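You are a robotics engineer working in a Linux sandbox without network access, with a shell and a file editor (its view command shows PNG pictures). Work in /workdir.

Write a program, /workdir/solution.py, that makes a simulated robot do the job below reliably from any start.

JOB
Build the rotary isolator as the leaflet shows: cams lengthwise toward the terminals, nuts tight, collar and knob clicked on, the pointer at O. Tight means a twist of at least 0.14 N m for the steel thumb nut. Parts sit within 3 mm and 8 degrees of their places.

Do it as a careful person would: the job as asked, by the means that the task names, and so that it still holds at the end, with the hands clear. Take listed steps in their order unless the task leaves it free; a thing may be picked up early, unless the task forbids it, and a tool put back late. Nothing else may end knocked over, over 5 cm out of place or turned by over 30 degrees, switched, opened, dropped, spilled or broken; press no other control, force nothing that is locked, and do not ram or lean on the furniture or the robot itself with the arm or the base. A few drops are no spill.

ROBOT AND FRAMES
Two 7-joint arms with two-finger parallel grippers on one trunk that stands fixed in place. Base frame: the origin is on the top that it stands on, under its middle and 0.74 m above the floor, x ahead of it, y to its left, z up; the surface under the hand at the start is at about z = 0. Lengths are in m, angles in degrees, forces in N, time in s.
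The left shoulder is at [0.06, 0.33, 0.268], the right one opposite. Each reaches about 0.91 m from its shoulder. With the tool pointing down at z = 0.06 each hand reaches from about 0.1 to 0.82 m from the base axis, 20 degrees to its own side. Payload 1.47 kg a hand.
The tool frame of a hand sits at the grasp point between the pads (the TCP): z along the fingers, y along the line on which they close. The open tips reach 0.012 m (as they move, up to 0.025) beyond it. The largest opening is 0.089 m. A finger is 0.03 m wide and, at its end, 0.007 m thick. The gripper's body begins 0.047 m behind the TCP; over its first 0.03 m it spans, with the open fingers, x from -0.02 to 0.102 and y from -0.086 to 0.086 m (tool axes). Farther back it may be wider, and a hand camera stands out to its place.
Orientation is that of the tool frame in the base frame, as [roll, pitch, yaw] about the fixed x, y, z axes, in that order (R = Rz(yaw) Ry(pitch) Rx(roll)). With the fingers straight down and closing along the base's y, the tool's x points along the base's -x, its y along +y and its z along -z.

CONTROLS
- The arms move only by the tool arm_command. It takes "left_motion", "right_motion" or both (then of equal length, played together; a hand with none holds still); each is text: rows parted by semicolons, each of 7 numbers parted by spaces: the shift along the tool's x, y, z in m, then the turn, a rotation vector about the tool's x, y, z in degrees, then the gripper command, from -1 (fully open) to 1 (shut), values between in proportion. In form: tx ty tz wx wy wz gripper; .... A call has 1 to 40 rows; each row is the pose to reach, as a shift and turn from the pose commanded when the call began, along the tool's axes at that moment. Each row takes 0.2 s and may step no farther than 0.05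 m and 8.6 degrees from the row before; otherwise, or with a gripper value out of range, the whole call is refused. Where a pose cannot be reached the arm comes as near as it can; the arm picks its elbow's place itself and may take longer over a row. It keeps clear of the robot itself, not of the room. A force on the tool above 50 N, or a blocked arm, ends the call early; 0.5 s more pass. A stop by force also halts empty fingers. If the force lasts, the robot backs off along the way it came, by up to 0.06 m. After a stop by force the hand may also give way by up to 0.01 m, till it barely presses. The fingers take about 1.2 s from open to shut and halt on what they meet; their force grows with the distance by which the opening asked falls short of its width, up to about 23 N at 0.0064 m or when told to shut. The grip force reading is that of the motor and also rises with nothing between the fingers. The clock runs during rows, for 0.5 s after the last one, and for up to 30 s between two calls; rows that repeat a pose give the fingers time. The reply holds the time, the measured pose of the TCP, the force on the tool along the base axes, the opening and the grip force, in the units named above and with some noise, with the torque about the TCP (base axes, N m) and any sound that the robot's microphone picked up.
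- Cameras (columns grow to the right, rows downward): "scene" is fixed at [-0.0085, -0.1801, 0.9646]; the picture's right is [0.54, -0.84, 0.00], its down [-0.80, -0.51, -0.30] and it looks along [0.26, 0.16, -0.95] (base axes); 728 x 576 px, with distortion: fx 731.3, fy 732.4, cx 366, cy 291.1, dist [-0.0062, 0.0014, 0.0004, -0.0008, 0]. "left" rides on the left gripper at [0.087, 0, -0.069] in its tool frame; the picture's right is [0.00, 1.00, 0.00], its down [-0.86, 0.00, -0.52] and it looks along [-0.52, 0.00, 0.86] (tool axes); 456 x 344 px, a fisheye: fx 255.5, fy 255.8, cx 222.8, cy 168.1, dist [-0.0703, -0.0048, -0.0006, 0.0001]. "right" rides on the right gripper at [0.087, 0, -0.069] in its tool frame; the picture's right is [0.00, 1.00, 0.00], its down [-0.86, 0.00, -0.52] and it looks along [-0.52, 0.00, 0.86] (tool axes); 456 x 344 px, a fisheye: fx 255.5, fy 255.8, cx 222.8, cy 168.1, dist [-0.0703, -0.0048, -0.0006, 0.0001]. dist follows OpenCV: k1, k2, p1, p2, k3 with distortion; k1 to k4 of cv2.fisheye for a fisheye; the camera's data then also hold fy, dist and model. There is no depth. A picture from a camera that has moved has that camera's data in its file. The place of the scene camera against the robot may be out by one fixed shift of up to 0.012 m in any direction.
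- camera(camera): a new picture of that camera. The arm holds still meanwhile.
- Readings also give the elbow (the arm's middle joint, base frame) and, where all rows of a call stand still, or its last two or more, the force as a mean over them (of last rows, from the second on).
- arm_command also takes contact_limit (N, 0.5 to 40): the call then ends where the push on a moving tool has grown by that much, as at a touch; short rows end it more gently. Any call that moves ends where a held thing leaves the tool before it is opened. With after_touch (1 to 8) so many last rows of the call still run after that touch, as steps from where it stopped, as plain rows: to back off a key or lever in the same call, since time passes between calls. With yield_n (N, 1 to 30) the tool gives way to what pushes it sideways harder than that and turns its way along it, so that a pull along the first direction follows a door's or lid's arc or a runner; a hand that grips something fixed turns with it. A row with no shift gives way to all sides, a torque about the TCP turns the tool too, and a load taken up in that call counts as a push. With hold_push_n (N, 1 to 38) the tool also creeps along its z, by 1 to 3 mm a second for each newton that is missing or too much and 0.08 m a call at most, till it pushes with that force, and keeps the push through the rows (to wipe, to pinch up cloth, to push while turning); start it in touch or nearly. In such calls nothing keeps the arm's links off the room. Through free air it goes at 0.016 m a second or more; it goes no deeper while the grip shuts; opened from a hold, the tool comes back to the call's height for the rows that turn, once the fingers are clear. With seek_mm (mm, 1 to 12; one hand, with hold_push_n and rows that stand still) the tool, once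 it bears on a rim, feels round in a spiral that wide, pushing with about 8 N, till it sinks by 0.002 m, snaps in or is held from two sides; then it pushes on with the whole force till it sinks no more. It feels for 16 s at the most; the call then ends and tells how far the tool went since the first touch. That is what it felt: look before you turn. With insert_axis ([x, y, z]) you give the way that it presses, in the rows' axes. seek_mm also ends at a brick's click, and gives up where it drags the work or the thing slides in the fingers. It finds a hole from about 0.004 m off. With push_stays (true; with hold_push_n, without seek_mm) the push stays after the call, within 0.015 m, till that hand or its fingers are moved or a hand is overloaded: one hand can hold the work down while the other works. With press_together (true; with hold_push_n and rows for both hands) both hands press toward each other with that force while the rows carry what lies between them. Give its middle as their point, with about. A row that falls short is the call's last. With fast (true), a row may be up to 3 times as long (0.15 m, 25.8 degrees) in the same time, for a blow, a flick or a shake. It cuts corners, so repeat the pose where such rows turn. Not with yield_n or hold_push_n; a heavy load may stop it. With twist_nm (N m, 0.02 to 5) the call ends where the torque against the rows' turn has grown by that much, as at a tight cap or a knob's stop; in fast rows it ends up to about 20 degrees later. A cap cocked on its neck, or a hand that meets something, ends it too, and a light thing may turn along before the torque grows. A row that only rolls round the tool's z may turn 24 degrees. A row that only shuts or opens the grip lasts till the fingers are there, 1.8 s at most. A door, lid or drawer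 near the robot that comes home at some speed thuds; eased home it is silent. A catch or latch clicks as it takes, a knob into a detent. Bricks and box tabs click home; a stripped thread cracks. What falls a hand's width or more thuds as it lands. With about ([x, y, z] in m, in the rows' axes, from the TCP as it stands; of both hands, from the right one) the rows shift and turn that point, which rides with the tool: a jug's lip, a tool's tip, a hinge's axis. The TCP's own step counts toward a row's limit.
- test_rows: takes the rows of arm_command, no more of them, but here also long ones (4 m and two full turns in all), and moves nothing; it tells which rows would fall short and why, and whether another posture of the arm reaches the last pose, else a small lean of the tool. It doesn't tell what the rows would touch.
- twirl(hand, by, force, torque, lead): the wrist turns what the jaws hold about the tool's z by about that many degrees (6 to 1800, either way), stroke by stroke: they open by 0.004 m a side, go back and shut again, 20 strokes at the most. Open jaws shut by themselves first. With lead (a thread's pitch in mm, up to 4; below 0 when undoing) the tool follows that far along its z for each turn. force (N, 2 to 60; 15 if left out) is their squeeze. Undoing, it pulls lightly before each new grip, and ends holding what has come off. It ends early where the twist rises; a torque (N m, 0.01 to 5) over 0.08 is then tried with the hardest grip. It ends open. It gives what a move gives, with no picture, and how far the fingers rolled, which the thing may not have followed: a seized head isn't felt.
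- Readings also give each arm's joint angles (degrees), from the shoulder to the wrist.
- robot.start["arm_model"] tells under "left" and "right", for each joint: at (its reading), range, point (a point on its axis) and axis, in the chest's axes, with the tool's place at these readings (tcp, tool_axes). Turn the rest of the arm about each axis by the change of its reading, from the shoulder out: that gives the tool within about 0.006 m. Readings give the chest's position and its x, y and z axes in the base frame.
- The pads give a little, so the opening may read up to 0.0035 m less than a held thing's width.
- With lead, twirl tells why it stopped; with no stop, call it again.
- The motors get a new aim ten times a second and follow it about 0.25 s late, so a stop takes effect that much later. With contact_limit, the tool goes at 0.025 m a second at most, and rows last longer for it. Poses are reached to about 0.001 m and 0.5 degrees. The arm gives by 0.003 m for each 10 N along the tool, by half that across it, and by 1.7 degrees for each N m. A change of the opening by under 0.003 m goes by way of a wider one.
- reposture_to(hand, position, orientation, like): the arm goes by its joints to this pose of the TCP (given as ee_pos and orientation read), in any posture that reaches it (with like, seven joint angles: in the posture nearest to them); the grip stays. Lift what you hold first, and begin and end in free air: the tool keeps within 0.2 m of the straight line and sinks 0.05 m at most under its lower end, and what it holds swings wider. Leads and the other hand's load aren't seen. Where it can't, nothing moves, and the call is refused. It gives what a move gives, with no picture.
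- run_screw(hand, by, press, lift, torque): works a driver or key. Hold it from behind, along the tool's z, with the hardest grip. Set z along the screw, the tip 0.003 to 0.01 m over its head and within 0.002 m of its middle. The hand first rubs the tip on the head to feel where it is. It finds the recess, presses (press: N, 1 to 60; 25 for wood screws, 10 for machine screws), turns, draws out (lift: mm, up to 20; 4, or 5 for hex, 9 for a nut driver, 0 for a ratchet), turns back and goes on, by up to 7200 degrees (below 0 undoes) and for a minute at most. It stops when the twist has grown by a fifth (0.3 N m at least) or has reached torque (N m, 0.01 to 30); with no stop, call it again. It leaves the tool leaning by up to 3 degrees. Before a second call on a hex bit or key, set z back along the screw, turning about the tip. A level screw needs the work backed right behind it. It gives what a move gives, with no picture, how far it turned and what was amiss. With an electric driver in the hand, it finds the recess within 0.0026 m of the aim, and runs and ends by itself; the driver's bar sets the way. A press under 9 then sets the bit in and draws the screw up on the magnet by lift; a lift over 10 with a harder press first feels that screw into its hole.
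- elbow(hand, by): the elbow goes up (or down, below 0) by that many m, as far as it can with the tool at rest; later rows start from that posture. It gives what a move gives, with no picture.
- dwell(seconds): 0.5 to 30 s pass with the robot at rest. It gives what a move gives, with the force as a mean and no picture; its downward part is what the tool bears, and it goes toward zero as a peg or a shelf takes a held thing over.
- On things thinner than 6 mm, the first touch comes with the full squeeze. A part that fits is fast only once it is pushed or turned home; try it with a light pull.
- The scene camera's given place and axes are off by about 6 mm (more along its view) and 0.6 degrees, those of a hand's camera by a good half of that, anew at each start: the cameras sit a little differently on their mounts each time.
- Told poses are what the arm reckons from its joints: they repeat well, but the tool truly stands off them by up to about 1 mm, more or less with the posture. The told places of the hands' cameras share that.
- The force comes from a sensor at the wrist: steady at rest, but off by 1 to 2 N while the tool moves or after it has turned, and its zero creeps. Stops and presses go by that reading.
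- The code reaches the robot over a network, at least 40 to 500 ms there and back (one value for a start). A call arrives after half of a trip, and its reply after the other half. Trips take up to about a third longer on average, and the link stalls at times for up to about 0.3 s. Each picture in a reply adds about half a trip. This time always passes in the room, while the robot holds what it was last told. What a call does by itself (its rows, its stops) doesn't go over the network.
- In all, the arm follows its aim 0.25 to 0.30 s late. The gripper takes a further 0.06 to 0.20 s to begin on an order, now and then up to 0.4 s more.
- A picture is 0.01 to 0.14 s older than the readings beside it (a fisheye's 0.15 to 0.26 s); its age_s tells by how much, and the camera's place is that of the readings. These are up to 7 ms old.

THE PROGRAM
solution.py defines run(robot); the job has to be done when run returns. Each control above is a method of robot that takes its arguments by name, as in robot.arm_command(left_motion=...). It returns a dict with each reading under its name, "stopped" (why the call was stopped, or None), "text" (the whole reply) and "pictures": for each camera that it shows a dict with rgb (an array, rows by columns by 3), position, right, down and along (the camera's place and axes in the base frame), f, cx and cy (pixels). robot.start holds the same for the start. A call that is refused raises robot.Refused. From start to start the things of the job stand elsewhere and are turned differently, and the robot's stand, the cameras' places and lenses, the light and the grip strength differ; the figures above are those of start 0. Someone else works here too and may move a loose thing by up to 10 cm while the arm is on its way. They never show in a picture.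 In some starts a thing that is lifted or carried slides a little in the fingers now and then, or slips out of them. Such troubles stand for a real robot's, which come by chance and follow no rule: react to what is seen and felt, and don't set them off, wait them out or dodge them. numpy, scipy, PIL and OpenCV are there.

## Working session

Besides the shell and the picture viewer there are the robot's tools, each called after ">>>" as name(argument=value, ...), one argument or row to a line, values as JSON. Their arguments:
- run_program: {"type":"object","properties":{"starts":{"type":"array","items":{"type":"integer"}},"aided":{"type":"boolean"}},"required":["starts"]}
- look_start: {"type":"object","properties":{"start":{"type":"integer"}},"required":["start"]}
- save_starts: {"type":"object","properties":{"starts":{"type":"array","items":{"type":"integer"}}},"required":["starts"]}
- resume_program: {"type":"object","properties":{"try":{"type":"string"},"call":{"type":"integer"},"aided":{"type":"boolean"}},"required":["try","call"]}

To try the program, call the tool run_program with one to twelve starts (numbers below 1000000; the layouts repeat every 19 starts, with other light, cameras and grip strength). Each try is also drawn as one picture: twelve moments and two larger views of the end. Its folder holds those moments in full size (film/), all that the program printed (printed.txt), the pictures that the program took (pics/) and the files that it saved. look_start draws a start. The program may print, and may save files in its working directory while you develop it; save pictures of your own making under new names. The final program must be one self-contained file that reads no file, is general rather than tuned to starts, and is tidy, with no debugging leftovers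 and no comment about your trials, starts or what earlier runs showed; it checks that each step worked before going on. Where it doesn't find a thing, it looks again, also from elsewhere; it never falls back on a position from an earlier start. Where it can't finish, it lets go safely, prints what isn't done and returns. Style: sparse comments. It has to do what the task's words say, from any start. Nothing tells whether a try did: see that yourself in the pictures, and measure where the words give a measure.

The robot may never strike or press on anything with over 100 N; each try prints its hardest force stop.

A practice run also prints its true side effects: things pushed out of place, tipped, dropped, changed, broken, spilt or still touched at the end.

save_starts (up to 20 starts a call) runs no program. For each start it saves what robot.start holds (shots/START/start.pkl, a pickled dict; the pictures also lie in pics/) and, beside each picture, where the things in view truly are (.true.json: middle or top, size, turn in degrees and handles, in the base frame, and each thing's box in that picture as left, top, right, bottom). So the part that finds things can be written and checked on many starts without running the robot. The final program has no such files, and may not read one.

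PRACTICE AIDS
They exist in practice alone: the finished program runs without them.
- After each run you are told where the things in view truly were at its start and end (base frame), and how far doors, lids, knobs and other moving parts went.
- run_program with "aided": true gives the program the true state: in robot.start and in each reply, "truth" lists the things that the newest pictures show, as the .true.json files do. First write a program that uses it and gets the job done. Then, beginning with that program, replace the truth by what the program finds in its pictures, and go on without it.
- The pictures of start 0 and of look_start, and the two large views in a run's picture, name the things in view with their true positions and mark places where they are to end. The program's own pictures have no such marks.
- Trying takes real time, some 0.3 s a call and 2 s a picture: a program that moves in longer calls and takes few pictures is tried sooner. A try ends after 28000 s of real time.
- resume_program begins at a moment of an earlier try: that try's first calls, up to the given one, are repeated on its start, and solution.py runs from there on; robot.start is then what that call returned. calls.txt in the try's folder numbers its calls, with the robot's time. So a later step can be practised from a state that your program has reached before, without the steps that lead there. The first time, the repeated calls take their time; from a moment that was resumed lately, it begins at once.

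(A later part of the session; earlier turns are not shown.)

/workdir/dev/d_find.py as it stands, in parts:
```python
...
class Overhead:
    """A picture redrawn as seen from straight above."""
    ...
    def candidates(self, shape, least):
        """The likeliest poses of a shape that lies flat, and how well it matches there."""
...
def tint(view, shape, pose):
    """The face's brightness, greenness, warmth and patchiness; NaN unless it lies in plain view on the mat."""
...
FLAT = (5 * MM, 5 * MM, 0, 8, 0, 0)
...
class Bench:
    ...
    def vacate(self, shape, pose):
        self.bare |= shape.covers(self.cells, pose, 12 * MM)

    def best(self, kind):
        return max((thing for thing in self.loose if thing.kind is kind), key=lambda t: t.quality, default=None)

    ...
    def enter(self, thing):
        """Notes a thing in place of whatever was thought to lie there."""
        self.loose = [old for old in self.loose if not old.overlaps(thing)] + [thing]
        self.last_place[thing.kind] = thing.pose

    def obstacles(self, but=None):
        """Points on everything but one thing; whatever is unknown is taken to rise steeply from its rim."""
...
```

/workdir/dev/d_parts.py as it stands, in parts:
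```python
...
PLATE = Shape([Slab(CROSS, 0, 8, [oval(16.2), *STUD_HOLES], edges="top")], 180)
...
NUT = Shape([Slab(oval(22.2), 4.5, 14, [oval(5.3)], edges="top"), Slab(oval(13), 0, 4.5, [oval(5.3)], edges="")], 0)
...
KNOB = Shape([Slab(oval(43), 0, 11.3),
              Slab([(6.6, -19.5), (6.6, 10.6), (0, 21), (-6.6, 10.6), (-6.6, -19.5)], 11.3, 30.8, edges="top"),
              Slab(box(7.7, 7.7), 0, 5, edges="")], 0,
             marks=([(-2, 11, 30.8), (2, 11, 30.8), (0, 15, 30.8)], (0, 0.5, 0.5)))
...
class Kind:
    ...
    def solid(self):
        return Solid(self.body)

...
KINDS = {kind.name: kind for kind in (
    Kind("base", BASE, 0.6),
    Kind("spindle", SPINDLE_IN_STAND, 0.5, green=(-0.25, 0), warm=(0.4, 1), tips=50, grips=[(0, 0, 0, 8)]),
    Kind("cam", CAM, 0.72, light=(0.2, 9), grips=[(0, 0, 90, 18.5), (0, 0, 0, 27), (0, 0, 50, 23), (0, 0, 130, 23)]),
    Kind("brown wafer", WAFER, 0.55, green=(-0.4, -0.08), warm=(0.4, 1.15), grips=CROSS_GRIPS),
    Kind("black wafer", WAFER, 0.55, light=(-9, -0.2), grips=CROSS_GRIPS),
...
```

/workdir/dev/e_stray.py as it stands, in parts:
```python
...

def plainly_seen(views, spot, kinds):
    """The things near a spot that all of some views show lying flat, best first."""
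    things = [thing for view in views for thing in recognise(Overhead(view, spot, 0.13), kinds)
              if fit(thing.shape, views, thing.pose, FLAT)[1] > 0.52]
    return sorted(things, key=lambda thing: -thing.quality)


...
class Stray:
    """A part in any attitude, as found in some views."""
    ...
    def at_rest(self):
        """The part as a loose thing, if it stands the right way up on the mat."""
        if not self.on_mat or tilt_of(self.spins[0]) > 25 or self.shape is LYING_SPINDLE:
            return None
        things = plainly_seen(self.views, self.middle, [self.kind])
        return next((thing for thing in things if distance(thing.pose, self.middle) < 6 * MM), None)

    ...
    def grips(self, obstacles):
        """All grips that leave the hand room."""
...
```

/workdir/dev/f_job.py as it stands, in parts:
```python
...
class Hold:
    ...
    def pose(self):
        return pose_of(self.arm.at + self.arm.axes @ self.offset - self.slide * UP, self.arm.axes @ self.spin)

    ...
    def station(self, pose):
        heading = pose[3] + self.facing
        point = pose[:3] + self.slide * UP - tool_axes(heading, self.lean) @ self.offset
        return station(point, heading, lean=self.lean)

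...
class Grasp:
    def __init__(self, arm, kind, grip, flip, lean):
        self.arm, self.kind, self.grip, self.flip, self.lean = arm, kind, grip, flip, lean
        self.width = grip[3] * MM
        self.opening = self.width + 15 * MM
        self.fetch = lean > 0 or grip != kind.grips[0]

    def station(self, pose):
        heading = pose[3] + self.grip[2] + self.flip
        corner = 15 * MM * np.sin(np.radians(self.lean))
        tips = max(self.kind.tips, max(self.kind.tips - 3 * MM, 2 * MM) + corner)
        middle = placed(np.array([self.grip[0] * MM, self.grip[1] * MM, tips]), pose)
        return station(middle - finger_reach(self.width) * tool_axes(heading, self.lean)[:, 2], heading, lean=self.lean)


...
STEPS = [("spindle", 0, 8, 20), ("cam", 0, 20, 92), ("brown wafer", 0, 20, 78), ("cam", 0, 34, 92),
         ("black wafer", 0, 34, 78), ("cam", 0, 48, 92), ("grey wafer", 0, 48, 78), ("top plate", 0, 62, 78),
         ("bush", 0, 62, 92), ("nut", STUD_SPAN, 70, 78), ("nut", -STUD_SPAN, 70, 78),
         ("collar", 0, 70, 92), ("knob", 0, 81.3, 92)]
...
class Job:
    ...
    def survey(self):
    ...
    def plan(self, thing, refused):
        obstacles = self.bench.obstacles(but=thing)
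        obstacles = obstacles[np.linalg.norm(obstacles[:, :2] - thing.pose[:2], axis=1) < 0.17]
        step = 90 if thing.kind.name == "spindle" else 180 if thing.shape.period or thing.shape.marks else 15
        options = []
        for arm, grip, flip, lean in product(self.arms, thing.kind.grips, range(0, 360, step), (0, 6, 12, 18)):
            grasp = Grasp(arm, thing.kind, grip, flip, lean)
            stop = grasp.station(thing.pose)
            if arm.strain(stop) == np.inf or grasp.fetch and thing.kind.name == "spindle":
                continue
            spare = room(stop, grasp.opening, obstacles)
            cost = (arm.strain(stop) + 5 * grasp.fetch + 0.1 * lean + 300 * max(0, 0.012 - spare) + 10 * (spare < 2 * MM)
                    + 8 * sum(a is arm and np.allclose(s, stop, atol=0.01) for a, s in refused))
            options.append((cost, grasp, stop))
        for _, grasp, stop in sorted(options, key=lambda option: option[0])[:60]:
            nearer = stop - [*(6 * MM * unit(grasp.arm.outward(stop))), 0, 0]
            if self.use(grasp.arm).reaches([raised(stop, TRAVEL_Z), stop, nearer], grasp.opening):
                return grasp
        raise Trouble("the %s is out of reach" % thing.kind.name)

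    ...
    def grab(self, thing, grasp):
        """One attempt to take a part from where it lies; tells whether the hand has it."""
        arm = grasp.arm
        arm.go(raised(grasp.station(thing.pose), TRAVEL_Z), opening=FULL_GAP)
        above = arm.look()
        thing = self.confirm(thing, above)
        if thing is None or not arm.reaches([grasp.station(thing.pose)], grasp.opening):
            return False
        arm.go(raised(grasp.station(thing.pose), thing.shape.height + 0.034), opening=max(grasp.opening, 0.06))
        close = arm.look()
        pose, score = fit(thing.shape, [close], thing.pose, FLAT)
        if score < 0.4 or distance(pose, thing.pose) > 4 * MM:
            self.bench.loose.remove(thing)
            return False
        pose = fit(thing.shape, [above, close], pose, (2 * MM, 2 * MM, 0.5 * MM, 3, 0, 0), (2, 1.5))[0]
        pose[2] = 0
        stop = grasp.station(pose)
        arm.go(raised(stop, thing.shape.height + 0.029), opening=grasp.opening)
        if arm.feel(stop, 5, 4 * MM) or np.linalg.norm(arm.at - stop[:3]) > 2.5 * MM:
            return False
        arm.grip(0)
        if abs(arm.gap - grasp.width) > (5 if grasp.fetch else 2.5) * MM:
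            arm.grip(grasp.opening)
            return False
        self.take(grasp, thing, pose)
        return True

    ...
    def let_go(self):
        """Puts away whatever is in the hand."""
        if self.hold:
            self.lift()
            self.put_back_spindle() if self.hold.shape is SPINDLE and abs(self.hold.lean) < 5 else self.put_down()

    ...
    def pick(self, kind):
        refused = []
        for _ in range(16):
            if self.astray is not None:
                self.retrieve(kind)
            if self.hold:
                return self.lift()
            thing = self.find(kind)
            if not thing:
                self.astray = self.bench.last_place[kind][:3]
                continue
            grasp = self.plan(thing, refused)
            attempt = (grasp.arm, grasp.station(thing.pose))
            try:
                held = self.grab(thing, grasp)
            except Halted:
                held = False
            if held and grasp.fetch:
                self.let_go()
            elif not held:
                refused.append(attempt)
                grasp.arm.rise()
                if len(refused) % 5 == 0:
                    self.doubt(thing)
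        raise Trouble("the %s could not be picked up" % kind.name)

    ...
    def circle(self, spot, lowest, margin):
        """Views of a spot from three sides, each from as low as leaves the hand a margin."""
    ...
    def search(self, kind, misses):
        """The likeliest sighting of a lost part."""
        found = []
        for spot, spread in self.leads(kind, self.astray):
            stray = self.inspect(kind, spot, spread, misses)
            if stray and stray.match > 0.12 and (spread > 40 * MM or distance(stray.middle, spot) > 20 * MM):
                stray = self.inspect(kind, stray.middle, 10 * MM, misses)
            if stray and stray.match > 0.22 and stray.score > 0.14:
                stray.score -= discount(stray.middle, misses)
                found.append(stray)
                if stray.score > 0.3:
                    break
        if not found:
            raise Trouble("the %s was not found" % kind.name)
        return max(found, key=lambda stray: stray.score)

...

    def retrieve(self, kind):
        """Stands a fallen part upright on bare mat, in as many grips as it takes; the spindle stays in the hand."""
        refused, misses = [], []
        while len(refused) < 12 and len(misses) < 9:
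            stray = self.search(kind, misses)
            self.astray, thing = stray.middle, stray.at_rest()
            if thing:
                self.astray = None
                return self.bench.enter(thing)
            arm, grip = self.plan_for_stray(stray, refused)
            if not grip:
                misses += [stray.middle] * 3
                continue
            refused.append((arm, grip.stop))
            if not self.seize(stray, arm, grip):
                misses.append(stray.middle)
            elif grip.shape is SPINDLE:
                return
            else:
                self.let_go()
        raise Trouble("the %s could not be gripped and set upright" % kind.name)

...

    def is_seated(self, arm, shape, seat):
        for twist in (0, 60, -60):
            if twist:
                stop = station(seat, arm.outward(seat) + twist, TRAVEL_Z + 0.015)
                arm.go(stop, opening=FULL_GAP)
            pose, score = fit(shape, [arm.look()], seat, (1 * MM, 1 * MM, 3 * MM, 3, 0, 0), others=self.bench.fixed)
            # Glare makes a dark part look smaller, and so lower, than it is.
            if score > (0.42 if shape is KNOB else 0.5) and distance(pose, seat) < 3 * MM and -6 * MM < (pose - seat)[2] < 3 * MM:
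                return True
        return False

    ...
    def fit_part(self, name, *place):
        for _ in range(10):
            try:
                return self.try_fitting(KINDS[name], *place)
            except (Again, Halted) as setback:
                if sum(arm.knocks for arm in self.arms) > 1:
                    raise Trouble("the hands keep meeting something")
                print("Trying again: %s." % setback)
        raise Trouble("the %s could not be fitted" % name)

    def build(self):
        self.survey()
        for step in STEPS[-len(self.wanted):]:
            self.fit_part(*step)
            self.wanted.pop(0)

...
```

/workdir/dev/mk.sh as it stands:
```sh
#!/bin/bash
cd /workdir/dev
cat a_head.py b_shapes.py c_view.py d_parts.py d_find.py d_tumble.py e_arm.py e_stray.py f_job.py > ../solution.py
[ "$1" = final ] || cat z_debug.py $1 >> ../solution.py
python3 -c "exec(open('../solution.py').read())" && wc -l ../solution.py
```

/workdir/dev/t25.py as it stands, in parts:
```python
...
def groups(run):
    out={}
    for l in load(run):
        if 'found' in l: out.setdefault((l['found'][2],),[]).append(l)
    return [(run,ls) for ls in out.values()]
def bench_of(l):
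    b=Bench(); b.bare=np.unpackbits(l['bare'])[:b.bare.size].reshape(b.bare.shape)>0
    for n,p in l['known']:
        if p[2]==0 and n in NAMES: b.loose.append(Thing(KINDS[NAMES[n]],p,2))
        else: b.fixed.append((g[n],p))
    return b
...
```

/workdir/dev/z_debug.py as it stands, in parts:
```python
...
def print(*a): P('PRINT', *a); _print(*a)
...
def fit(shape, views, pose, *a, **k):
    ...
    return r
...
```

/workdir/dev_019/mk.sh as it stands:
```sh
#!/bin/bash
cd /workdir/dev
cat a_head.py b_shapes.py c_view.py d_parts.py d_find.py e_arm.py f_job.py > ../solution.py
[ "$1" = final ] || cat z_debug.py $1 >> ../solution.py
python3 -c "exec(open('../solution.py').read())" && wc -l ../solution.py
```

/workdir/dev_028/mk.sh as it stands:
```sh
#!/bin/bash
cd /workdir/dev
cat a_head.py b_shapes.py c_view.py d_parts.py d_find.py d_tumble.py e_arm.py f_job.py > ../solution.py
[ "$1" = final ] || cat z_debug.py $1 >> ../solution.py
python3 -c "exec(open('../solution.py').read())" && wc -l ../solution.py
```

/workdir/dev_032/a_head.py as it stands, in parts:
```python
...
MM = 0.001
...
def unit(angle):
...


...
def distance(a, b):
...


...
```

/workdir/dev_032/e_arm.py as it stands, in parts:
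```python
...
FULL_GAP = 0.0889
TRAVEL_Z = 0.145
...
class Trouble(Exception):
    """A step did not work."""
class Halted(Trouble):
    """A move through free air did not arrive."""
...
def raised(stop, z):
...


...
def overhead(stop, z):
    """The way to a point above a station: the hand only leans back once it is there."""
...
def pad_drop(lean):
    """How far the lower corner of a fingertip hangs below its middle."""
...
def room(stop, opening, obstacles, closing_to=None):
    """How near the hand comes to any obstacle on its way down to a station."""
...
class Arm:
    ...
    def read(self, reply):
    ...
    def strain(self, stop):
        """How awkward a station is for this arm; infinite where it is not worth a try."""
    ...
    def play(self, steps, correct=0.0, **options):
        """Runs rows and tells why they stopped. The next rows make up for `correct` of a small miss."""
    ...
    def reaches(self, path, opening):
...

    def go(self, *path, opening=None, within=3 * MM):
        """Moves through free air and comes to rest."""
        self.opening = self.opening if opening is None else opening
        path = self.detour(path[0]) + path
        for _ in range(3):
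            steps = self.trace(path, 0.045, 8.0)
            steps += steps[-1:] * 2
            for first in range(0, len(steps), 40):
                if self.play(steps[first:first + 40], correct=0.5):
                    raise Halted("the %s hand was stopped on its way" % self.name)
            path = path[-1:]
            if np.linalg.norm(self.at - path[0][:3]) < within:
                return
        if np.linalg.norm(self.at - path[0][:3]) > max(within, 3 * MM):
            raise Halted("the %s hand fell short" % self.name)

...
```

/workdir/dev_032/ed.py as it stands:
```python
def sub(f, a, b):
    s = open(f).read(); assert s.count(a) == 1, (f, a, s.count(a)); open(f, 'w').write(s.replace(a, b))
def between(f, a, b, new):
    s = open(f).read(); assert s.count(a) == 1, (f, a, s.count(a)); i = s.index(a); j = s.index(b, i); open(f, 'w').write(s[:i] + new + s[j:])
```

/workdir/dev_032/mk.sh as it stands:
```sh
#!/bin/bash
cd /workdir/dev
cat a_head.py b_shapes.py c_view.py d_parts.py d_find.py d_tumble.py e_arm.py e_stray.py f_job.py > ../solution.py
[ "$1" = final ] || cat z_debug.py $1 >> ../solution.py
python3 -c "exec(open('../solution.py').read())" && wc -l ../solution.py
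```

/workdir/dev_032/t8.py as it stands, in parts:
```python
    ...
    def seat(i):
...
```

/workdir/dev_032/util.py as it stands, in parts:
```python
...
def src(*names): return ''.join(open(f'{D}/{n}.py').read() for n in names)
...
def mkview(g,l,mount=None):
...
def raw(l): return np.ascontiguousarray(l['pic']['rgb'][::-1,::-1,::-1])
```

```bash
cd /workdir/runs; sed -n '/======== step 7/,$p' 036_start61/out.txt | cut -c1-260 | head -40; echo; sed -n '/======== step 12/,$p' 036_start65/out.txt | cut -c1-260
```

```text
[217 322] ======== step 7 top plate
[218 322] plan top plate right (0, 31, 90, 54) lean 0 [400.8 -24.3  24.1] [355.1   0. ] room 10 FETCH
[227 332] fit memorise d [-0.1 -0.1  0.2] [ 0.1 -0.2 -0.1] score 0.91 expected [432.4 -27.8  -0. ] [84.9  0.   0. ]truth [433. -28.] z[0.0, 0.008] yaw 85.0 tilt 0
[227 332] take top plate [432.4 -27.8  -0. ] [-275.1    0.     0. ] gap 0.0541 offset [31.   0.1 24.6] truth [433. -28.] z[0.0, 0.008] yaw 85.0 tilt 0
[229 334] SET ON MAT [175.2  20.6  24.6] [71.8 -0.1] wrist -0
[230 336] arm_c {} at [267.5  19.6 145. ] part z 120.4 F [-1.1, 0.8, -0.1] gap 0.0 J7 16.2 Tz 0.01 | stopped in row 8 (right hand): the held thing left the tool; the commanded pose is now the measured one | heard: thud
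[230 336] HALTED ('the right hand was stopped on its way',)
[234 341] PRINT Trying again: the top plate slipped out of the fingers.
[255 388] INSPECT top plate [392.   11.7  10. ] spread 39 -> [395.8  -3.    3.7] tilt 1 match 1.29 score 1.29 mat 1 views 3 z [165, 165, 114] truth d [0.2 1.  0.3] tilt 0
[255 388] AT REST [396.1  -3.3   0. ] [91.8  0.   0. ]
[256 388] plan top plate left (0, 0, 0, 54) lean 0 [396.1  -3.3  24.1] [271.8   0. ] room 0 
[260 400] arm_c {} at [400.5  -3.6  65.5]  F [2.2, 1.0, -0.5] gap 0.0701 J7 -36.8 Tz -0.01 | stopped in row 5 (left hand): the force on the tool passed its limit at 57 N (the readings are from after the stop); the commanded pose is now the measured one | stops
[260 400] HALTED ('the left hand was stopped on its way',)
[261 402] arm_c {} at [399.7  -4.8 148.2]  F [2.2, 0.8, 0.7] gap 0.0696 J7 -39.2 Tz -0.02 | - | stops so far: 1, the hardest at 57 N
[262 406] arm_c {} at [278.2 418.9 279.2]  F [2.7, 0.7, 1.0] gap 0.0696 J7 -87.5 Tz -0.03 | - | stops so far: 1, the hardest at 57 N
[263 406] repos {} at [279.6 419.5 280.2]  F [2.7, 1.0, 1.0] gap 0.0696 J7 -91.9 Tz -0.02 | - | stops so far: 1, the hardest at 57 N
[264 406] plan top plate right (0, 0, 0, 54) lean 0 [396.1  -3.2  24.1] [91.8  0. ] room 0 
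[265 410] arm_c {} at [395.9  -2.7 145.2]  F [-0.2, -0.3, 0.1] gap 0.0883 J7 -43.0 Tz 0.0 | - | stops so far: 1, the hardest at 57 N
[268 412] arm_c {} at [400.9  -2.7  64.4]  F [-0.6, -0.3, -2.2] gap 0.0712 J7 -38.3 Tz 0.0 | stopped in row 5 (right hand): the force on the tool passed its limit at 58 N (the readings are from after the stop); the commanded pose is now the measured one | stop
[268 412] HALTED ('the right hand was stopped on its way',)
[269 414] arm_c {} at [399.4  -0.9 147.2]  F [-0.2, 0.1, -0.1] gap 0.0685 J7 -42.7 Tz -0.01 | - | stops so far: 2, the hardest at 58 N
[270 414] plan top plate right (0, 0, 0, 54) lean 0 [396.3  -2.2  24.1] [92.4  0. ] room 0 
[271 415] arm_c {} at [396.5  -2.4 145.4]  F [-0.1, 0.1, 0.0] gap 0.0883 J7 -43.4 Tz -0.01 | - | stops so far: 2, the hardest at 58 N
[274 417] arm_c {} at [401.9  -2.4  65.7]  F [1.8, 0.1, -0.5] gap 0.0736 J7 -38.3 Tz 0.04 | stopped in row 5 (right hand): the force on the tool passed its limit at 59 N (the readings are from after the stop); the commanded pose is now the measured one | stops
[274 417] HALTED ('the right hand was stopped on its way',)
[275 418] arm_c {} at [400.2  -1.9 146.5]  F [-0.5, 0.0, 0.1] gap 0.0691 J7 -43.4 Tz 0.0 | - | stops so far: 3, the hardest at 59 N
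[276 418] plan top plate right (0, 0, 0, 54) lean 0 [395.9  -2.   24.1] [92.4  0. ] room 0 
[277 420] arm_c {} at [396.3  -2.1 145.3]  F [-0.4, -0.2, -0.1] gap 0.0888 J7 -43.1 Tz -0.01 | - | stops so far: 3, the hardest at 59 N
[280 422] arm_c {} at [403.2  -1.8  66. ]  F [2.5, -1.4, -0.8] gap 0.0781 J7 -37.8 Tz 0.03 | stopped in row 5 (right hand): the force on the tool passed its limit at 59 N (the readings are from after the stop); the commanded pose is now the measured one | stop
[280 422] HALTED ('the right hand was stopped on its way',)
[281 423] arm_c {} at [400.2  -1.3 146.5]  F [-0.4, 0.0, -0.2] gap 0.0691 J7 -42.9 Tz -0.01 | - | stops so far: 4, the hardest at 59 N
[282 423] plan top plate right (0, 0, 0, 54) lean 0 [396.1  -2.2  24.1] [92.6  0. ] room 0 
[283 425] arm_c {} at [396.8  -1.2 145. ]  F [-0.3, 0.0, -0.1] gap 0.0888 J7 -43.2 Tz 0.01 | - | stops so far: 4, the hardest at 59 N
[286 427] arm_c {} at [400.5  -1.2  64.4]  F [-0.5, 0.5, -2.0] gap 0.0688 J7 -38.0 Tz -0.02 | stopped in row 5 (right hand): the force on the tool passed its limit at 59 N (the readings are from after the stop); the commanded pose is now the measured one | sto
[286 427] HALTED ('the right hand was stopped on its way',)
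[287 428] arm_c {} at [399.8  -1.2 147.8]  F [-0.6, 0.2, -0.1] gap 0.0691 J7 -42.6 Tz -0.01 | - | stops so far: 5, the hardest at 59 N
[287 428] DOUBT top plate
[289 431] arm_c {} at [378.  -19.4 230.2]  F [-0.1, -0.2, 0.0] gap 0.0888 J7 -4.0 Tz 0.0 | - | stops so far: 5, the hardest at 59 N
[292 433] arm_c {} at [381.4 -18.1 230.3]  F [0.1, -0.1, -0.4] gap 0.0888 J7 -2.9 Tz 0.01 | - | stops so far: 5, the hardest at 59 N
[293 438] arm_c {'contact_limit': 5.0} at [380.8 -18.1 155.3]  F [-0.2, 0.2, 0.1] gap 0.0888 J7 1.2 Tz -0.01 | - | stops so far: 5, the hardest at 59 N

[402 829] ======== step 12 knob
[403 829] plan knob right (0, -2, 90, 13) lean 0 [ 368.3 -364.4   40. ] [308.1   0. ] room 20 
[412 842] fit memorise d [-0.6  0.2 -0.3] [ 0.2 -0.3 -0.3] score 0.64 expected [ 369.3 -366.2    0. ] [-140.2    0.     0. ]truth [ 369. -367.] z[0.0, 0.031] yaw -140.0 tilt 0
[412 842] take knob [ 369.3 -366.2    0. ] [-140.2    0.     0. ] gap 0.0132 offset [ 1.7  0.1 39.9] truth [ 369. -367.] z[0.0, 0.031] yaw -140.0 tilt 0
[415 849] FALL knob
[419 855] fit is_seated d [-0.6  0.2 -0.1] [0.4 0.  0. ] score 0.67 expected [325.  -30.2  82.8] [270.3   0.    0. ]truth [325. -30.] z[0.083, 0.114] yaw -89.0 tilt 0
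[424 866] arm_c {'contact_limit': 6.0} at [323.3 -29.8 121.5] part z 81.6 F [0.0, -0.2, 0.7] gap 0.0132 J7 45.2 Tz 0.0 | stopped in row 5 (right hand): TOUCH; line | heard: snap
[424 866] release knob [325.  -29.8  81.6] [-89.7  -0.1  -0. ] F [ 0.  -0.2  0.7]
[427 868] fit is_seated d [2.2 0.1 3.4] [-0.4  0.   0. ] score 0.58 expected [325.  -30.2  81.3] [270.3   0.    0. ]truth [325. -30.] z[0.081, 0.112] yaw -90.0 tilt 0
[429 873] fit is_seated d [-0.4  1.8  3. ] [1.6 0.  0. ] score 0.61 expected [325.  -30.2  81.3] [270.3   0.    0. ]truth [325. -30.] z[0.081, 0.112] yaw -90.0 tilt 0
[431 879] fit is_seated d [ 1.8 -0.3  3.1] [2.6 0.  0. ] score 0.64 expected [325.  -30.2  81.3] [270.3   0.    0. ]truth [325. -30.] z[0.081, 0.112] yaw -90.0 tilt 0
[431 879] PRINT Stopped: the knob is not seen in its place. Not done: knob.
[433 885] end; real 1477 s, 88 pictures
```

```bash
cd /workdir/dev; export OMP_NUM_THREADS=1 OPENBLAS_NUM_THREADS=1; cat > t42.py <<'EOF'
from util import *
import sys,time
g={}; exec(src('a_head','b_shapes','c_view','d_parts','d_find','d_tumble','e_arm','e_stray','f_job'),g); globals().update(g)
exec(open('t25.py').read().split("NAMES=")[1].join(["NAMES=",""]).split("def one")[0])
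np.set_printoptions(suppress=True,precision=1,linewidth=200)
_,ls=groups('036_start61')[0]; l=ls[-1]; b=bench_of(l); k=KINDS[l['name']]; views=[mkview(g,x) for x in ls]
s=Stray(k,views,b,l['spot'],l['spread'],[]); th=s.at_rest(); b.enter(th)
obs=b.obstacles(but=th)
for grip in k.grips:
    for flip in (0,180):
        print(grip,flip,[(lean,round(1000*room(Grasp(None,k,grip,flip,lean).station(th.pose),Grasp(None,k,grip,flip,lean).opening,obs))) for lean in (-20,-12,-6,0,6,12,18)],Grasp(None,k,grip,flip,0).station(th.pose)*[1000,1000,1000,1,1])
b.loose.remove(th)
b.bare |= np.linalg.norm(b.cells - s.middle * [1, 1, 0], axis=2) < k.solid.radius
G=sorted(s.grips(b.obstacles()),key=lambda q:q.cost)
print(len(G))
for q in G[:8]: print('%.1f'%q.cost,q.stop*[1000,1000,1000,1,1],'%.0f %.0f'%(q.width*1000,q.opening*1000))
o=b.obstacles(); im=np.zeros((640,420,3),np.uint8)
for p in o[np.argsort(o[:,2])]: cv2.circle(im,(int(-p[1]*1000+210),int(640-p[0]*1000)),2,(int(min(255,60+p[2]*1500)),)*3,-1)
cv2.imwrite('../v/a.png',np.hstack([im,np.vstack([raw(ls[0])[:320,:420],raw(ls[1])[:320,:420]])]))
# 62: why not at rest
for _,ls in groups('036_start62')[2:6]:
    l=ls[-1]; views=[mkview(g,x) for x in ls]; p=np.r_[l['found'][0][:2],0,0,0,0]
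    print('62',fit(NUT,views,p,FLAT)[1],[(np.round(tint(v,NUT,p),2).tolist(),round(fit(NUT,[v],p,FLAT)[1],2),[round(float(c[1]),2) for c in Overhead(v,p,0.13).candidates(NUT,0.3) if distance(c[0],p)<.006]) for v in views])
EOF
python3 t42.py; sed -n '/======== step 11/,/======== step 12/p' ../runs/036_start67/out.txt | cut -c1-220 | head -30; grep -E "^\[[0-9 ]+\] loose" ../runs/036_start67/out.txt
```

```text
(0, 0, 0, 54) 0 [(-20, 0), (-12, 0), (-6, 0), (0, 0), (6, 0), (12, 0), (18, 0)] [396.1  -3.3  24.1  91.8   0. ]
(0, 0, 0, 54) 180 [(-20, 0), (-12, 0), (-6, 0), (0, 0), (6, 0), (12, 0), (18, 0)] [396.1  -3.3  24.1 271.8   0. ]
(10, 0, 0, 54) 0 [(-20, 0), (-12, 0), (-6, 0), (0, 0), (6, 0), (12, 0), (18, 0)] [395.8   6.6  24.1  91.8   0. ]
(10, 0, 0, 54) 180 [(-20, 0), (-12, 0), (-6, 0), (0, 0), (6, 0), (12, 0), (18, 0)] [395.8   6.6  24.1 271.8   0. ]
(-10, 0, 0, 54) 0 [(-20, 0), (-12, 0), (-6, 0), (0, 0), (6, 0), (12, 0), (18, 0)] [396.4 -13.3  24.1  91.8   0. ]
(-10, 0, 0, 54) 180 [(-20, 0), (-12, 0), (-6, 0), (0, 0), (6, 0), (12, 0), (18, 0)] [396.4 -13.3  24.1 271.8   0. ]
(0, 31, 90, 54) 0 [(-20, 0), (-12, 0), (-6, 0), (0, 0), (6, 0), (12, 0), (18, 0)] [365.1  -4.3  24.1 181.8   0. ]
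(0, 31, 90, 54) 180 [(-20, 0), (-12, 0), (-6, 0), (0, 0), (6, 0), (12, 0), (18, 1)] [365.1  -4.3  24.1 361.8   0. ]
(0, -31, 90, 54) 0 [(-20, 23), (-12, 8), (-6, 0), (0, 0), (6, 0), (12, 0), (18, 0)] [427.1  -2.4  24.1 181.8   0. ]
(0, -31, 90, 54) 180 [(-20, 10), (-12, 21), (-6, 11), (0, 0), (6, 0), (12, 0), (18, 0)] [427.1  -2.4  24.1 361.8   0. ]
8
22.2 [418.9 -23.6  23.6 -41.8   0. ] 54 88
22.2 [418.9 -23.6  23.6 -41.8   0. ] 54 88
23.9 [418.9 -23.6  25.8 -41.8   0. ] 54 89
26.4 [ 406.2    8.6   27.4 -131.8  -20. ] 54 82
26.4 [ 406.2    8.6   27.4 -131.8  -20. ] 54 82
27.8 [404.2   6.4  26.2  48.2  12. ] 54 81
27.8 [404.2   6.4  26.2  48.2  12. ] 54 81
27.8 [404.2   6.4  26.2  48.2  12. ] 54 81
62 0.43189734068330526 [([0.1599999964237213, -0.17000000178813934, 0.05999999865889549, 0.029999999329447746], 0.77, [0.91]), ([0.3799999952316284, -0.18000000715255737, 0.05999999865889549, 0.019999999552965164], 0.79, [0.94]), ([-0.029999999329447746, -0.1599999964237213, 0.10999999940395355, 0.05000000074505806], 0.87, [0.93])]
62 0.5023605743677214 [([0.15000000596046448, -0.17000000178813934, 0.05999999865889549, 0.029999999329447746], 0.79, [0.9]), ([0.3499999940395355, -0.17000000178813934, 0.05999999865889549, 0.019999999552965164], 0.81, [0.93]), ([-0.07000000029802322, -0.1599999964237213, 0.11999999731779099, 0.05000000074505806], 0.83, [0.93])]
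62 0.4027560659811985 [([0.15000000596046448, -0.17000000178813934, 0.07000000029802322, 0.029999999329447746], 0.77, [0.93]), ([0.33000001311302185, -0.18000000715255737, 0.07000000029802322, 0.019999999552965164], 0.77, [0.93]), ([-0.05999999865889549, -0.15000000596046448, 0.10999999940395355, 0.05000000074505806], 0.81, [0.92])]
62 0.49048033247803285 [([0.12999999523162842, -0.17000000178813934, 0.07000000029802322, 0.029999999329447746], 0.79, [0.91]), ([0.3400000035762787, -0.17000000178813934, 0.07000000029802322, 0.019999999552965164], 0.78, [0.93]), ([-0.03999999910593033, -0.1599999964237213, 0.11999999731779099, 0.05000000074505806], 0.89, [0.93])]
[439 734] ======== step 11 collar
[442 741] plan collar right (0, 0, 0, 56) lean 0 [ 415.5 -218.2   24.7] [106.8   0. ] room 32 
[444 744] GRAB FAILED collar z 145 [ 415.5 -218.2    0. ] [106.8   0.    0. ] truth [ 416. -219.] z[0.0, 0.021] yaw 22.0 tilt 0
[445 744] plan collar right (0, 0, 0, 56) lean 0 [ 416.9 -218.8   24.7] [22.2  0. ] room 3 
[454 757] fit memorise d [-0.3 -0.7  0.4] [ 0.1 -0.4  0. ] score 0.66 expected [ 417.1 -219.1    0. ] [22.3  0.   0. ]truth [ 416. -219.] z[0.0, 0.021] yaw 22.0 tilt 0
[454 757] take collar [ 417.1 -219.1    0. ] [22.3  0.   0. ] gap 0.0561 offset [-0.1 -0.  25.2] truth [ 416. -219.] z[0.0, 0.021] yaw 22.0 tilt 0
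[457 762] fit watch d [-0.1  0.3 -0.2] [ 0.5 -0.7 -0.2] score 0.59 expected [324.3 -29.9 120.2] [-88.8  -0.4  -0.1]truth [325. -30.] z[0.12, 0.141] yaw -89.0 tilt 0
[457 762] watch True slide 0.0 z 119.7 truth [325. -30.] z[0.12, 0.141] yaw -89.0 tilt 0
[460 769] arm_c {'contact_limit': 6.0} at [325.7 -30.4  94.6] part z 69.4 F [7.8, 5.2, -12.7] gap 0.0561 J7 133.9 Tz -0.35 | stopped in row 3 (right hand): TOUCH; line | 
[461 770] arm_c {'contact_limit': 14.0} at [326.3 -30.   95.4] part z 70.2 F [-0.3, -0.8, 2.5] gap 0.0561 J7 133.7 Tz 0.0 | stopped in row 3 (right hand): TOUCH; line | 
[462 772] arm_c {'contact_limit': 20.0} at [326.  -30.4  94.4] part z 69.2 F [0.3, 0.0, 0.4] gap 0.0561 J7 133.7 Tz 0.01 | stopped in row 5 (right hand): TOUCH; line | 
[462 772] PRINT Trying again: the collar did not click on.
[464 774] SET ON MAT [200.1 -24.8  25.2] [65.3  0.2] wrist 0
[466 783] arm_c {'contact_limit': 3.0} at [200.3 -24.7  24.6] part z -0.6 F [-0.1, 0.1, 0.3] gap 0.0561 J7 3.0 Tz 0.0 | stopped in row 14 (right hand): TOUCH; line | 
[466 783] release collar [200.2 -24.9  -0.6] [65.2  0.   0. ] F [-0.1  0.1  0.3]
[469 786] plan collar right (0, 0, 0, 56) lean 0 [200.2 -24.9  24.7] [65.2  0. ] room 16 
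[478 796] fit memorise d [ 0.6 -0.1  0.7] [ 0.3  0.1 -0.1] score 0.81 expected [200.5 -25.1  -0. ] [65.2  0.   0. ]truth [200. -26.] z[0.0, 0.021] yaw 65.0 tilt 0
[478 796] take collar [200.5 -25.1  -0. ] [65.2  0.   0. ] gap 0.0561 offset [ 0.4  0.  25.1] truth [200. -26.] z[0.0, 0.021] yaw 65.0 tilt 0
[481 803] fit watch d [-0.1  0.1 -0. ] [ 0.1 -0.3  0.1] score 0.62 expected [324.6 -29.9 120.5] [-88.7  -0.    0.1]truth [325. -30.] z[0.12, 0.142] yaw -89.0 tilt 0
[481 803] watch True slide 0.0 z 119.9 truth [325. -30.] z[0.12, 0.142] yaw -89.0 tilt 0
[484 810] arm_c {'contact_limit': 6.0} at [325.7 -29.8  94.3] part z 69.2 F [-0.5, -0.9, 0.7] gap 0.0561 J7 125.7 Tz 0.01 | stopped in row 3 (right hand): TOUCH; line | heard: snap
[484 810] release collar [325.8 -30.2  69.2] [-89.5   0.2  -0. ] F [-0.5 -0.9  0.7]
[487 812] fit is_seated d [-0.1 -0.1 -0.1] [0.5 0.  0. ] score 0.71 expected [325.6 -30.   70. ] [270.7   0.    0. ]truth [325. -30.] z[0.07, 0.091] yaw -90.0 tilt 0
[487 812] ======== step 12 knob
[59 94] loose grey wafer 278,224,167 q1.63; brown wafer 404,213,110 q1.67; black wafer 211,90,42 q1.56; nut 229,-356,0 q1.99; top plate 186,-39,60 q1.81; cam 147,-174,-3 q1.94; cam 243,-262,37 q1.85; cam 241,-172,26 q1.84; spindle 417,-145,1 q1.64; collar 419,-219,23 q1.39; nut 350,-173,0 q1.92; knob 458,-317,164 q1.44; bush 426,38,0 q1.78
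```

View /workdir/v/a.png

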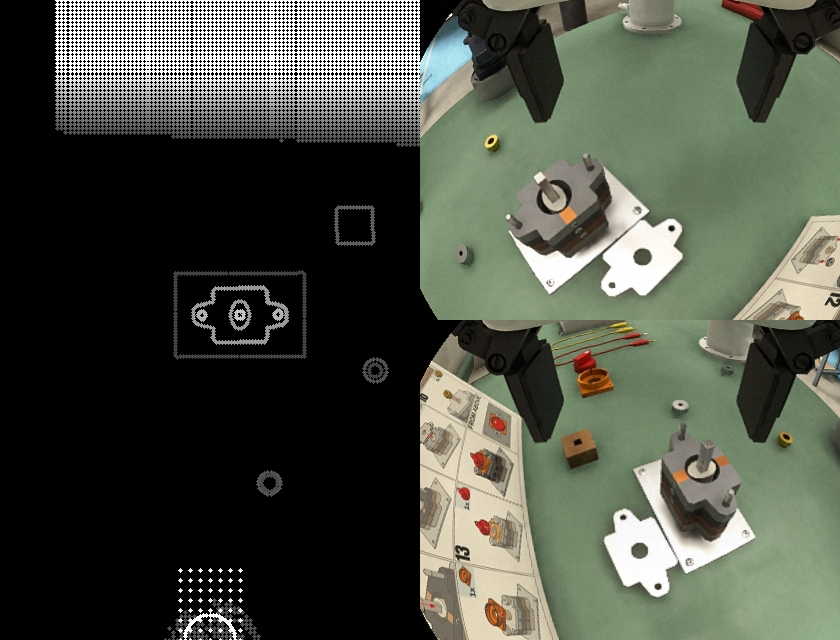

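```bash
cd /workdir/dev; cat > /tmp/e4.py <<'EOF'
from ed import *
sub('f_job.py',"self.fetch = lean > 0 or grip != kind.grips[0]","self.fetch = lean != 0 or grip != kind.grips[0]")
sub('f_job.py','''        corner = 15 * MM * np.sin(np.radians(self.lean))
        tips = max(self.kind.tips, max(self.kind.tips - 3 * MM, 2 * MM) + corner)
''','''        tips = max(self.kind.tips, max(self.kind.tips - 3 * MM, 2 * MM) + pad_drop(self.lean))
''')
sub('f_job.py',"range(0, 360, step), (0, 6, 12, 18)):","range(0, 360, step), (0, 6, 12, 18, -10, -18)):")
sub('f_job.py','''            cost = (arm.strain(stop) + 5 * grasp.fetch + 0.1 * lean + 300 * max(0, 0.012 - spare) + 10 * (spare < 2 * MM)
                    + 8 * sum(''','''            cost = (arm.strain(stop) + 5 * grasp.fetch + max(0.1 * lean, -0.3 * lean) + 300 * max(0, 0.012 - spare)
                    + 15 * (spare < 2 * MM) + 8 * sum(''')
sub('f_job.py',"reaches([raised(stop, TRAVEL_Z), stop, nearer], grasp.opening)","reaches([*overhead(stop, TRAVEL_Z), stop, nearer], grasp.opening)")
sub('f_job.py',"arm.go(raised(grasp.station(thing.pose), TRAVEL_Z), opening=FULL_GAP)","arm.go(*overhead(grasp.station(thing.pose), TRAVEL_Z), opening=FULL_GAP)")
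sub('f_job.py',"        arm.go(raised(grasp.station(thing.pose), thing.shape.height + 0.034), opening=max(grasp.opening, 0.06))\n",
"""        stop = raised(grasp.station(thing.pose), thing.shape.height + 0.034)
        arm.go(stop, opening=max(grasp.opening, 0.06), contact_limit=6)
""")
sub('e_arm.py','''    def go(self, *path, opening=None, within=3 * MM):''','''    def go(self, *path, opening=None, within=3 * MM, **options):''')
sub('e_arm.py','''                if self.play(steps[first:first + 40], correct=0.5):
                    raise Halted("the %s hand was stopped on its way" % self.name)''','''                if self.play(steps[first:first + 40], correct=0.5, **options):
                    raise (Halted if self.knocks < 3 else Trouble)("the %s hand was stopped on its way" % self.name)''')
sub('f_job.py','''                if sum(arm.knocks for arm in self.arms) > 1:
                    raise Trouble("the hands keep meeting something")
''','')
sub('f_job.py','''    def retrieve(self, kind):
        """Stands a fallen part upright on bare mat, in as many grips as it takes; the spindle stays in the hand."""
''','''    def retrieve(self, kind, cramped):
        """Stands a fallen or cramped part on bare mat, in as many grips as it takes; the spindle stays in the hand."""
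''')
sub('f_job.py',"self.astray, thing = stray.middle, stray.at_rest()","self.astray, thing = stray.middle, None if cramped else stray.at_rest()")
sub('f_job.py','''                return
            else:
                self.let_go()
''','''                return
            else:
                cramped = False
                self.let_go()
''')
sub('f_job.py',"                self.retrieve(kind)\n","                self.retrieve(kind, cramped=len(refused) == 10)\n")
sub('f_job.py','''            # Glare makes a dark part look smaller, and so lower, than it is.
            if score > (0.42 if shape is KNOB else 0.5) and distance(pose, seat) < 3 * MM and -6 * MM < (pose - seat)[2] < 3 * MM:
''','''            if score > least and distance(pose, seat) < leeway and -6 * MM < pose[2] - seat[2] < leeway:
''')
sub('f_job.py','''    def is_seated(self, arm, shape, seat):
''','''    def is_seated(self, arm, shape, seat):
        # Glare makes a dark part look smaller, and so lower, than it is; the knob's rim blends with the collar's.
        least, leeway = (0.42, 5 * MM) if shape is KNOB else (0.5, 3 * MM)
''')
sub('e_stray.py','def plainly_seen(views, spot, kinds):','def plainly_seen(views, spot, kinds, least=0.52):')
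sub('e_stray.py','FLAT)[1] > 0.52]','FLAT)[1] > least]')
sub('e_stray.py','plainly_seen(self.views, self.middle, [self.kind])','plainly_seen(self.views, self.middle, [self.kind], 0.38)')
sub('f_job.py','if stray.score > 0.3:','if stray.score > 0.27:')
sub('f_job.py','for step in STEPS[-len(self.wanted):]:','for step in STEPS[len(STEPS) - len(self.wanted):]:')
EOF
PYTHONPATH=. python3 /tmp/e4.py; sed -n '/    def plan(self/,/    def take/p' f_job.py; grep -n "23[0-9]\b" ../runs/036_start61/calls.txt | cut -c1-100 | head; ls ../runs/036_start61
```

```text
    def plan(self, thing, refused):
        obstacles = self.bench.obstacles(but=thing)
        obstacles = obstacles[np.linalg.norm(obstacles[:, :2] - thing.pose[:2], axis=1) < 0.17]
        step = 90 if thing.kind.name == "spindle" else 180 if thing.shape.period or thing.shape.marks else 15
        options = []
        for arm, grip, flip, lean in product(self.arms, thing.kind.grips, range(0, 360, step), (0, 6, 12, 18, -10, -18)):
            grasp = Grasp(arm, thing.kind, grip, flip, lean)
            stop = grasp.station(thing.pose)
            if arm.strain(stop) == np.inf or grasp.fetch and thing.kind.name == "spindle":
                continue
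            spare = room(stop, grasp.opening, obstacles)
            cost = (arm.strain(stop) + 5 * grasp.fetch + max(0.1 * lean, -0.3 * lean) + 300 * max(0, 0.012 - spare)
                    + 15 * (spare < 2 * MM) + 8 * sum(a is arm and np.allclose(s, stop, atol=0.01) for a, s in refused))
            options.append((cost, grasp, stop))
        for _, grasp, stop in sorted(options, key=lambda option: option[0])[:60]:
            nearer = stop - [*(6 * MM * unit(grasp.arm.outward(stop))), 0, 0]
            if self.use(grasp.arm).reaches([*overhead(stop, TRAVEL_Z), stop, nearer], grasp.opening):
                return grasp
        raise Trouble("the %s is out of reach" % thing.kind.name)

    def confirm(self, thing, view):
        """Finds a thing again from above, as it may have been moved; None unless it lies as it did."""
        self.bench.loose.remove(thing)
        self.bench.scan(view, thing.pose, 0.17, self.kinds())
        if not any(thing.overlaps(other) for other in self.bench.loose):
            pose, score = fit(thing.shape, [view], thing.pose, FLAT)
            if score > 0.6:
                self.bench.loose.append(Thing(thing.kind, pose, thing.quality))
        period = 360 if thing.shape.marks else thing.shape.period
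        for new in self.bench.loose:
            turned = wrap(new.pose[3] - thing.pose[3], period) if period else 0
            if new.kind is thing.kind and distance(new.pose, thing.pose) < 15 * MM and abs(turned) < 12:
                new.pose[3] = thing.pose[3] + turned
                return new
        return None

    def grab(self, thing, grasp):
        """One attempt to take a part from where it lies; tells whether the hand has it."""
        arm = grasp.arm
        arm.go(*overhead(grasp.station(thing.pose), TRAVEL_Z), opening=FULL_GAP)
        above = arm.look()
        thing = self.confirm(thing, above)
        if thing is None or not arm.reaches([grasp.station(thing.pose)], grasp.opening):
            return False
        stop = raised(grasp.station(thing.pose), thing.shape.height + 0.034)
        arm.go(stop, opening=max(grasp.opening, 0.06), contact_limit=6)
        close = arm.look()
        pose, score = fit(thing.shape, [close], thing.pose, FLAT)
        if score < 0.4 or distance(pose, thing.pose) > 4 * MM:
            self.bench.loose.remove(thing)
            return False
        pose = fit(thing.shape, [above, close], pose, (2 * MM, 2 * MM, 0.5 * MM, 3, 0, 0), (2, 1.5))[0]
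        pose[2] = 0
        stop = grasp.station(pose)
        arm.go(raised(stop, thing.shape.height + 0.029), opening=grasp.opening)
        if arm.feel(stop, 5, 4 * MM) or np.linalg.norm(arm.at - stop[:3]) > 2.5 * MM:
            return False
        arm.grip(0)
        if abs(arm.gap - grasp.width) > (5 if grasp.fetch else 2.5) * MM:
            arm.grip(grasp.opening)
            return False
        self.take(grasp, thing, pose)
        return True

    def take(self, grasp, thing, pose):
151:151 230.0 s arm_command
152:152 231.8 s arm_command
153:153 231.8 s camera
154:154 233.5 s arm_command
155:155 236.1 s arm_command
156:156 236.2 s camera
157:157 237.5 s arm_command
230:230 336.1 s arm_command
231:231 336.9 s arm_command
232:232 337.7 s arm_command
calls.txt
film
film.png
log.pkl
out.txt
pics
printed.txt
snaps.pkl
solution.py
```

```bash
cd /workdir/dev; cat > /tmp/e5.py <<'EOF'
from ed import *
sub('f_job.py','''        self.fetch = lean != 0 or grip != kind.grips[0]
''','''        self.fetch = lean != 0 or grip != kind.grips[0]
        # Off the middle only one corner of the pads bears; a raised one passes over the thin plate.
        outward = unit(grip[2] + flip)[:2] @ grip[:2]
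        self.glancing = kind.shape is PLATE and abs(outward) > 20 and lean * np.sign(outward) > 6
''')
sub('f_job.py','''if arm.strain(stop) == np.inf or grasp.fetch and''','''if arm.strain(stop) == np.inf or grasp.glancing or grasp.fetch and''')
EOF
PYTHONPATH=. python3 /tmp/e5.py
cat > h9.py <<'EOF'

def _build(job):
    job.survey()
    for a in job.arms: a.read(job.robot.start); a.opening = a.gap
    job.arms[0].parked = False
    job.bench.vacate(PLATE, job.bench.best(KINDS['top plate']).pose)
    job.bench.loose = [t for t in job.bench.loose if t.kind.name != 'top plate']
    job.astray = np.array([0.27, 0.02, 0.12])
    job.fit_part(*STEPS[7]); job.wanted.pop(0)
    job.fit_part(*STEPS[8])
Job.build = _build
EOF
python3 mkresume.py 036_start61 7 h9.py
```

```text
1956 ../solution.py
call 217
```

>>> resume_program(
  try="036_start61",
  call=234,
  aided=true,
)

```text
start 61: the program ran to its end; ended at 480 s after 79 calls; force stops 0; side effects: none; picture: runs/037_start61/film.png
truly, at the start (base frame, m): square spindle middle [0.415, -0.145, 0.046], turned -90.0 degrees; brown contact wafer middle [0.341, 0.168, 0.007], turned 68.0 degrees; white cam middle [0.35, -0.175, 0.007], turned -97.0 degrees; black contact wafer middle [0.16, 0.155, 0.007], turned 33.0 degrees; white cam middle [0.185, -0.135, 0.007], turned -107.0 degrees; grey contact wafer middle [0.154, 0.008, 0.007], turned -9.0 degrees; white cam middle [0.126, -0.187, 0.007], turned -112.0 degrees; top plate middle [0.433, -0.028, 0.004], turned 85.0 degrees; brass bush middle [0.156, -0.06, 0.008], turned -93.0 degrees; steel thumb nut middle [0.269, -0.165, 0.007], turned -101.0 degrees; steel thumb nut middle [0.129, -0.239, 0.007], turned 58.0 degrees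; orange collar middle [0.36, -0.286, 0.011], turned 178.0 degrees; red pointer knob middle [0.361, -0.361, 0.016], turned 122.0 degrees; red lead middle [0.342, -0.43, 0.003]; yellow lead middle [0.342, -0.528, 0.003]; detent hub middle [0.325, -0.03, 0.012], turned to 0.0 degrees (shut 0.0, open 90.0)
truly, at the end (base frame, m): square spindle middle [0.325, -0.03, 0.05], turned -90.0 degrees; brown contact wafer middle [0.325, -0.03, 0.027], turned 90.0 degrees; black contact wafer middle [0.325, -0.03, 0.041], turned 90.0 degrees; grey contact wafer middle [0.325, -0.03, 0.055], turned 90.0 degrees; white cam middle [0.325, -0.03, 0.055], turned -90.0 degrees; top plate middle [0.325, -0.03, 0.066], turned 90.0 degrees; brass bush middle [0.325, -0.03, 0.071], turned -77.0 degrees; steel thumb nut middle [0.269, -0.165, 0.007], turned -101.0 degrees; steel thumb nut middle [0.129, -0.239, 0.007], turned 58.0 degrees; orange collar middle [0.36, -0.286, 0.011], turned 178.0 degrees; red pointer knob middle [0.361, -0.361, 0.016], turned 122.0 degrees; red plug middle [0.223, -0.406, 0.006], turned -90.0 degrees; red plug middle [0.223, -0.454, 0.006], turned -90.0 degrees; red lead middle [0.342, -0.43, 0.003]; yellow plug middle [0.223, -0.504, 0.006], turned -90.0 degrees; yellow lead middle [0.342, -0.528, 0.003]
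truly, parts that move: detent hub turns from 0 (shut) to 90 (open) degrees: 0 at the start, 0 to 0 on the way, 0 at the end
The isolator is built.
```

```bash
cd /workdir/dev; cut -c1-220 ../runs/037_start61/out.txt; ./mk.sh final; awk 'length>125{print FILENAME": "FNR": "length}' ../solution.py
```

```text
[217 0] ======== step 7 top plate
[237 378] INSPECT top plate [395.2   0.9  10. ] spread 39 -> [396.   -2.3   4.6] tilt 1 match 1.22 score 1.22 mat 1 views 3 z [155, 125, 176] truth d [ 0.   0.3 -0.6] tilt 0
[237 378] AT REST [395.9  -2.4   0. ] [92.5  0.   0. ]
[238 378] plan top plate right (0, -31, 90, 54) lean -10 [423.   -1.2  26.3] [362.5 -10. ] room 19 FETCH
[247 400] fit memorise d [-0.5 -0.4  0.3] [-0.   1.  -0.1] score 0.86 expected [396.6  -3.1   0. ] [92.4  0.   0. ]truth [396.  -3.] z[0.0, 0.008] yaw 92.0 tilt 0
[247 400] take top plate [396.6  -3.1   0. ] [-267.6    0.     0. ] gap 0.0541 offset [-31.5   0.   21. ] truth [396.  -3.] z[0.0, 0.008] yaw 92.0 tilt 0
[249 402] SET ON MAT [193.5  75.9  26.9] [ 71.8 -10.3] wrist -0
[251 409] arm_c {'contact_limit': 3.0} at [193.6  76.5  26.6] part z 5.6 F [-0.2, 0.1, 1.0] gap 0.0541 J7 16.7 Tz 0.0 | stopped in row 14 (right hand): TOUCH; line | 
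[251 409] release top plate [185.2  50.4   0.4] [161.9   0.3   0.1] F [-0.2  0.1  1. ]
[257 420] plan top plate left (0, 0, 0, 54) lean 0 [185.2  50.4  24.1] [341.9   0. ] room 19 
[266 433] fit memorise d [-0.1  0.2  0.2] [-0.1  0.2 -0.1] score 0.88 expected [184.8  49.6   0. ] [160.9   0.    0. ]truth [185.  49.] z[0.0, 0.008] yaw 161.0 tilt 0
[266 433] take top plate [184.8  49.6   0. ] [-199.1    0.     0. ] gap 0.0541 offset [ 0.1 -0.1 24.5] truth [185.  49.] z[0.0, 0.008] yaw 161.0 tilt 0
[269 438] fit watch d [ 0. -0.  0.] [ 0.1 -0.3  0. ] score 0.75 expected [325.  -30.  121.2] [89.6 -0.3  0.1]truth [325. -30.] z[0.121, 0.129] yaw 90.0 tilt 1
[269 438] watch True slide 0.0 z 121.3 truth [325. -30.] z[0.121, 0.129] yaw 90.0 tilt 1
[271 442] release top plate [324.6 -30.5  62.9] [89.7 -0.3 -0.2] F [-0.1  0.  -0.5]
[274 445] fit is_seated d [-0.   0.  -0.8] [-0.  0.  0.] score 0.70 expected [324.7 -30.2  62. ] [449.5   0.    0. ]truth [325. -30.] z[0.062, 0.07] yaw 90.0 tilt 0
[274 445] ======== step 8 bush
[277 450] plan bush right (0, 0, 0, 22) lean 0 [155.6 -59.9  33.6] [75.  0.] room 27 
[286 463] fit memorise d [ 0.  -0.4  0.3] [0.  0.  0.2] score 0.86 expected [156.6 -59.9  -0. ] [-0.2  0.   0. ]truth [156. -60.] z[0.0, 0.015] yaw -93.0 tilt 0
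[286 463] take bush [156.6 -59.9  -0. ] [-0.2  0.   0. ] gap 0.0221 offset [ 0.1  0.1 33.9] truth [156. -60.] z[0.0, 0.015] yaw -93.0 tilt 0
[289 467] fit watch d [ 0.1 -0.  -0.1] [ 0.   0.5 -0.2] score 0.79 expected [325.6 -30.1 112.2] [15.2  0.2 -0.2]truth [325. -30.] z[0.112, 0.127] yaw -77.0 tilt 1
[289 467] watch True slide 0.0 z 112.0 truth [325. -30.] z[0.112, 0.127] yaw -77.0 tilt 1
[291 473] arm_c {'contact_limit': 6.0} at [325.3 -30.2  96.9] part z 63.0 F [0.1, 0.2, 0.2] gap 0.0221 J7 -43.6 Tz 0.0 | stopped in row 18 (right hand): TOUCH; line | 
[291 473] release bush [325.4 -30.1  63. ] [15.2 -0.2 -0.1] F [0.1 0.2 0.2]
[294 475] fit is_seated d [ 0.4 -0.3  0.6] [0. 0. 0.] score 0.89 expected [325.  -30.1  62. ] [375.2   0.    0. ]truth [325. -30.] z[0.063, 0.078] yaw -77.0 tilt 0
[294 475] PRINT The isolator is built.
[296 480] end; real 222 s, 17 pictures
1829 ../solution.py
```

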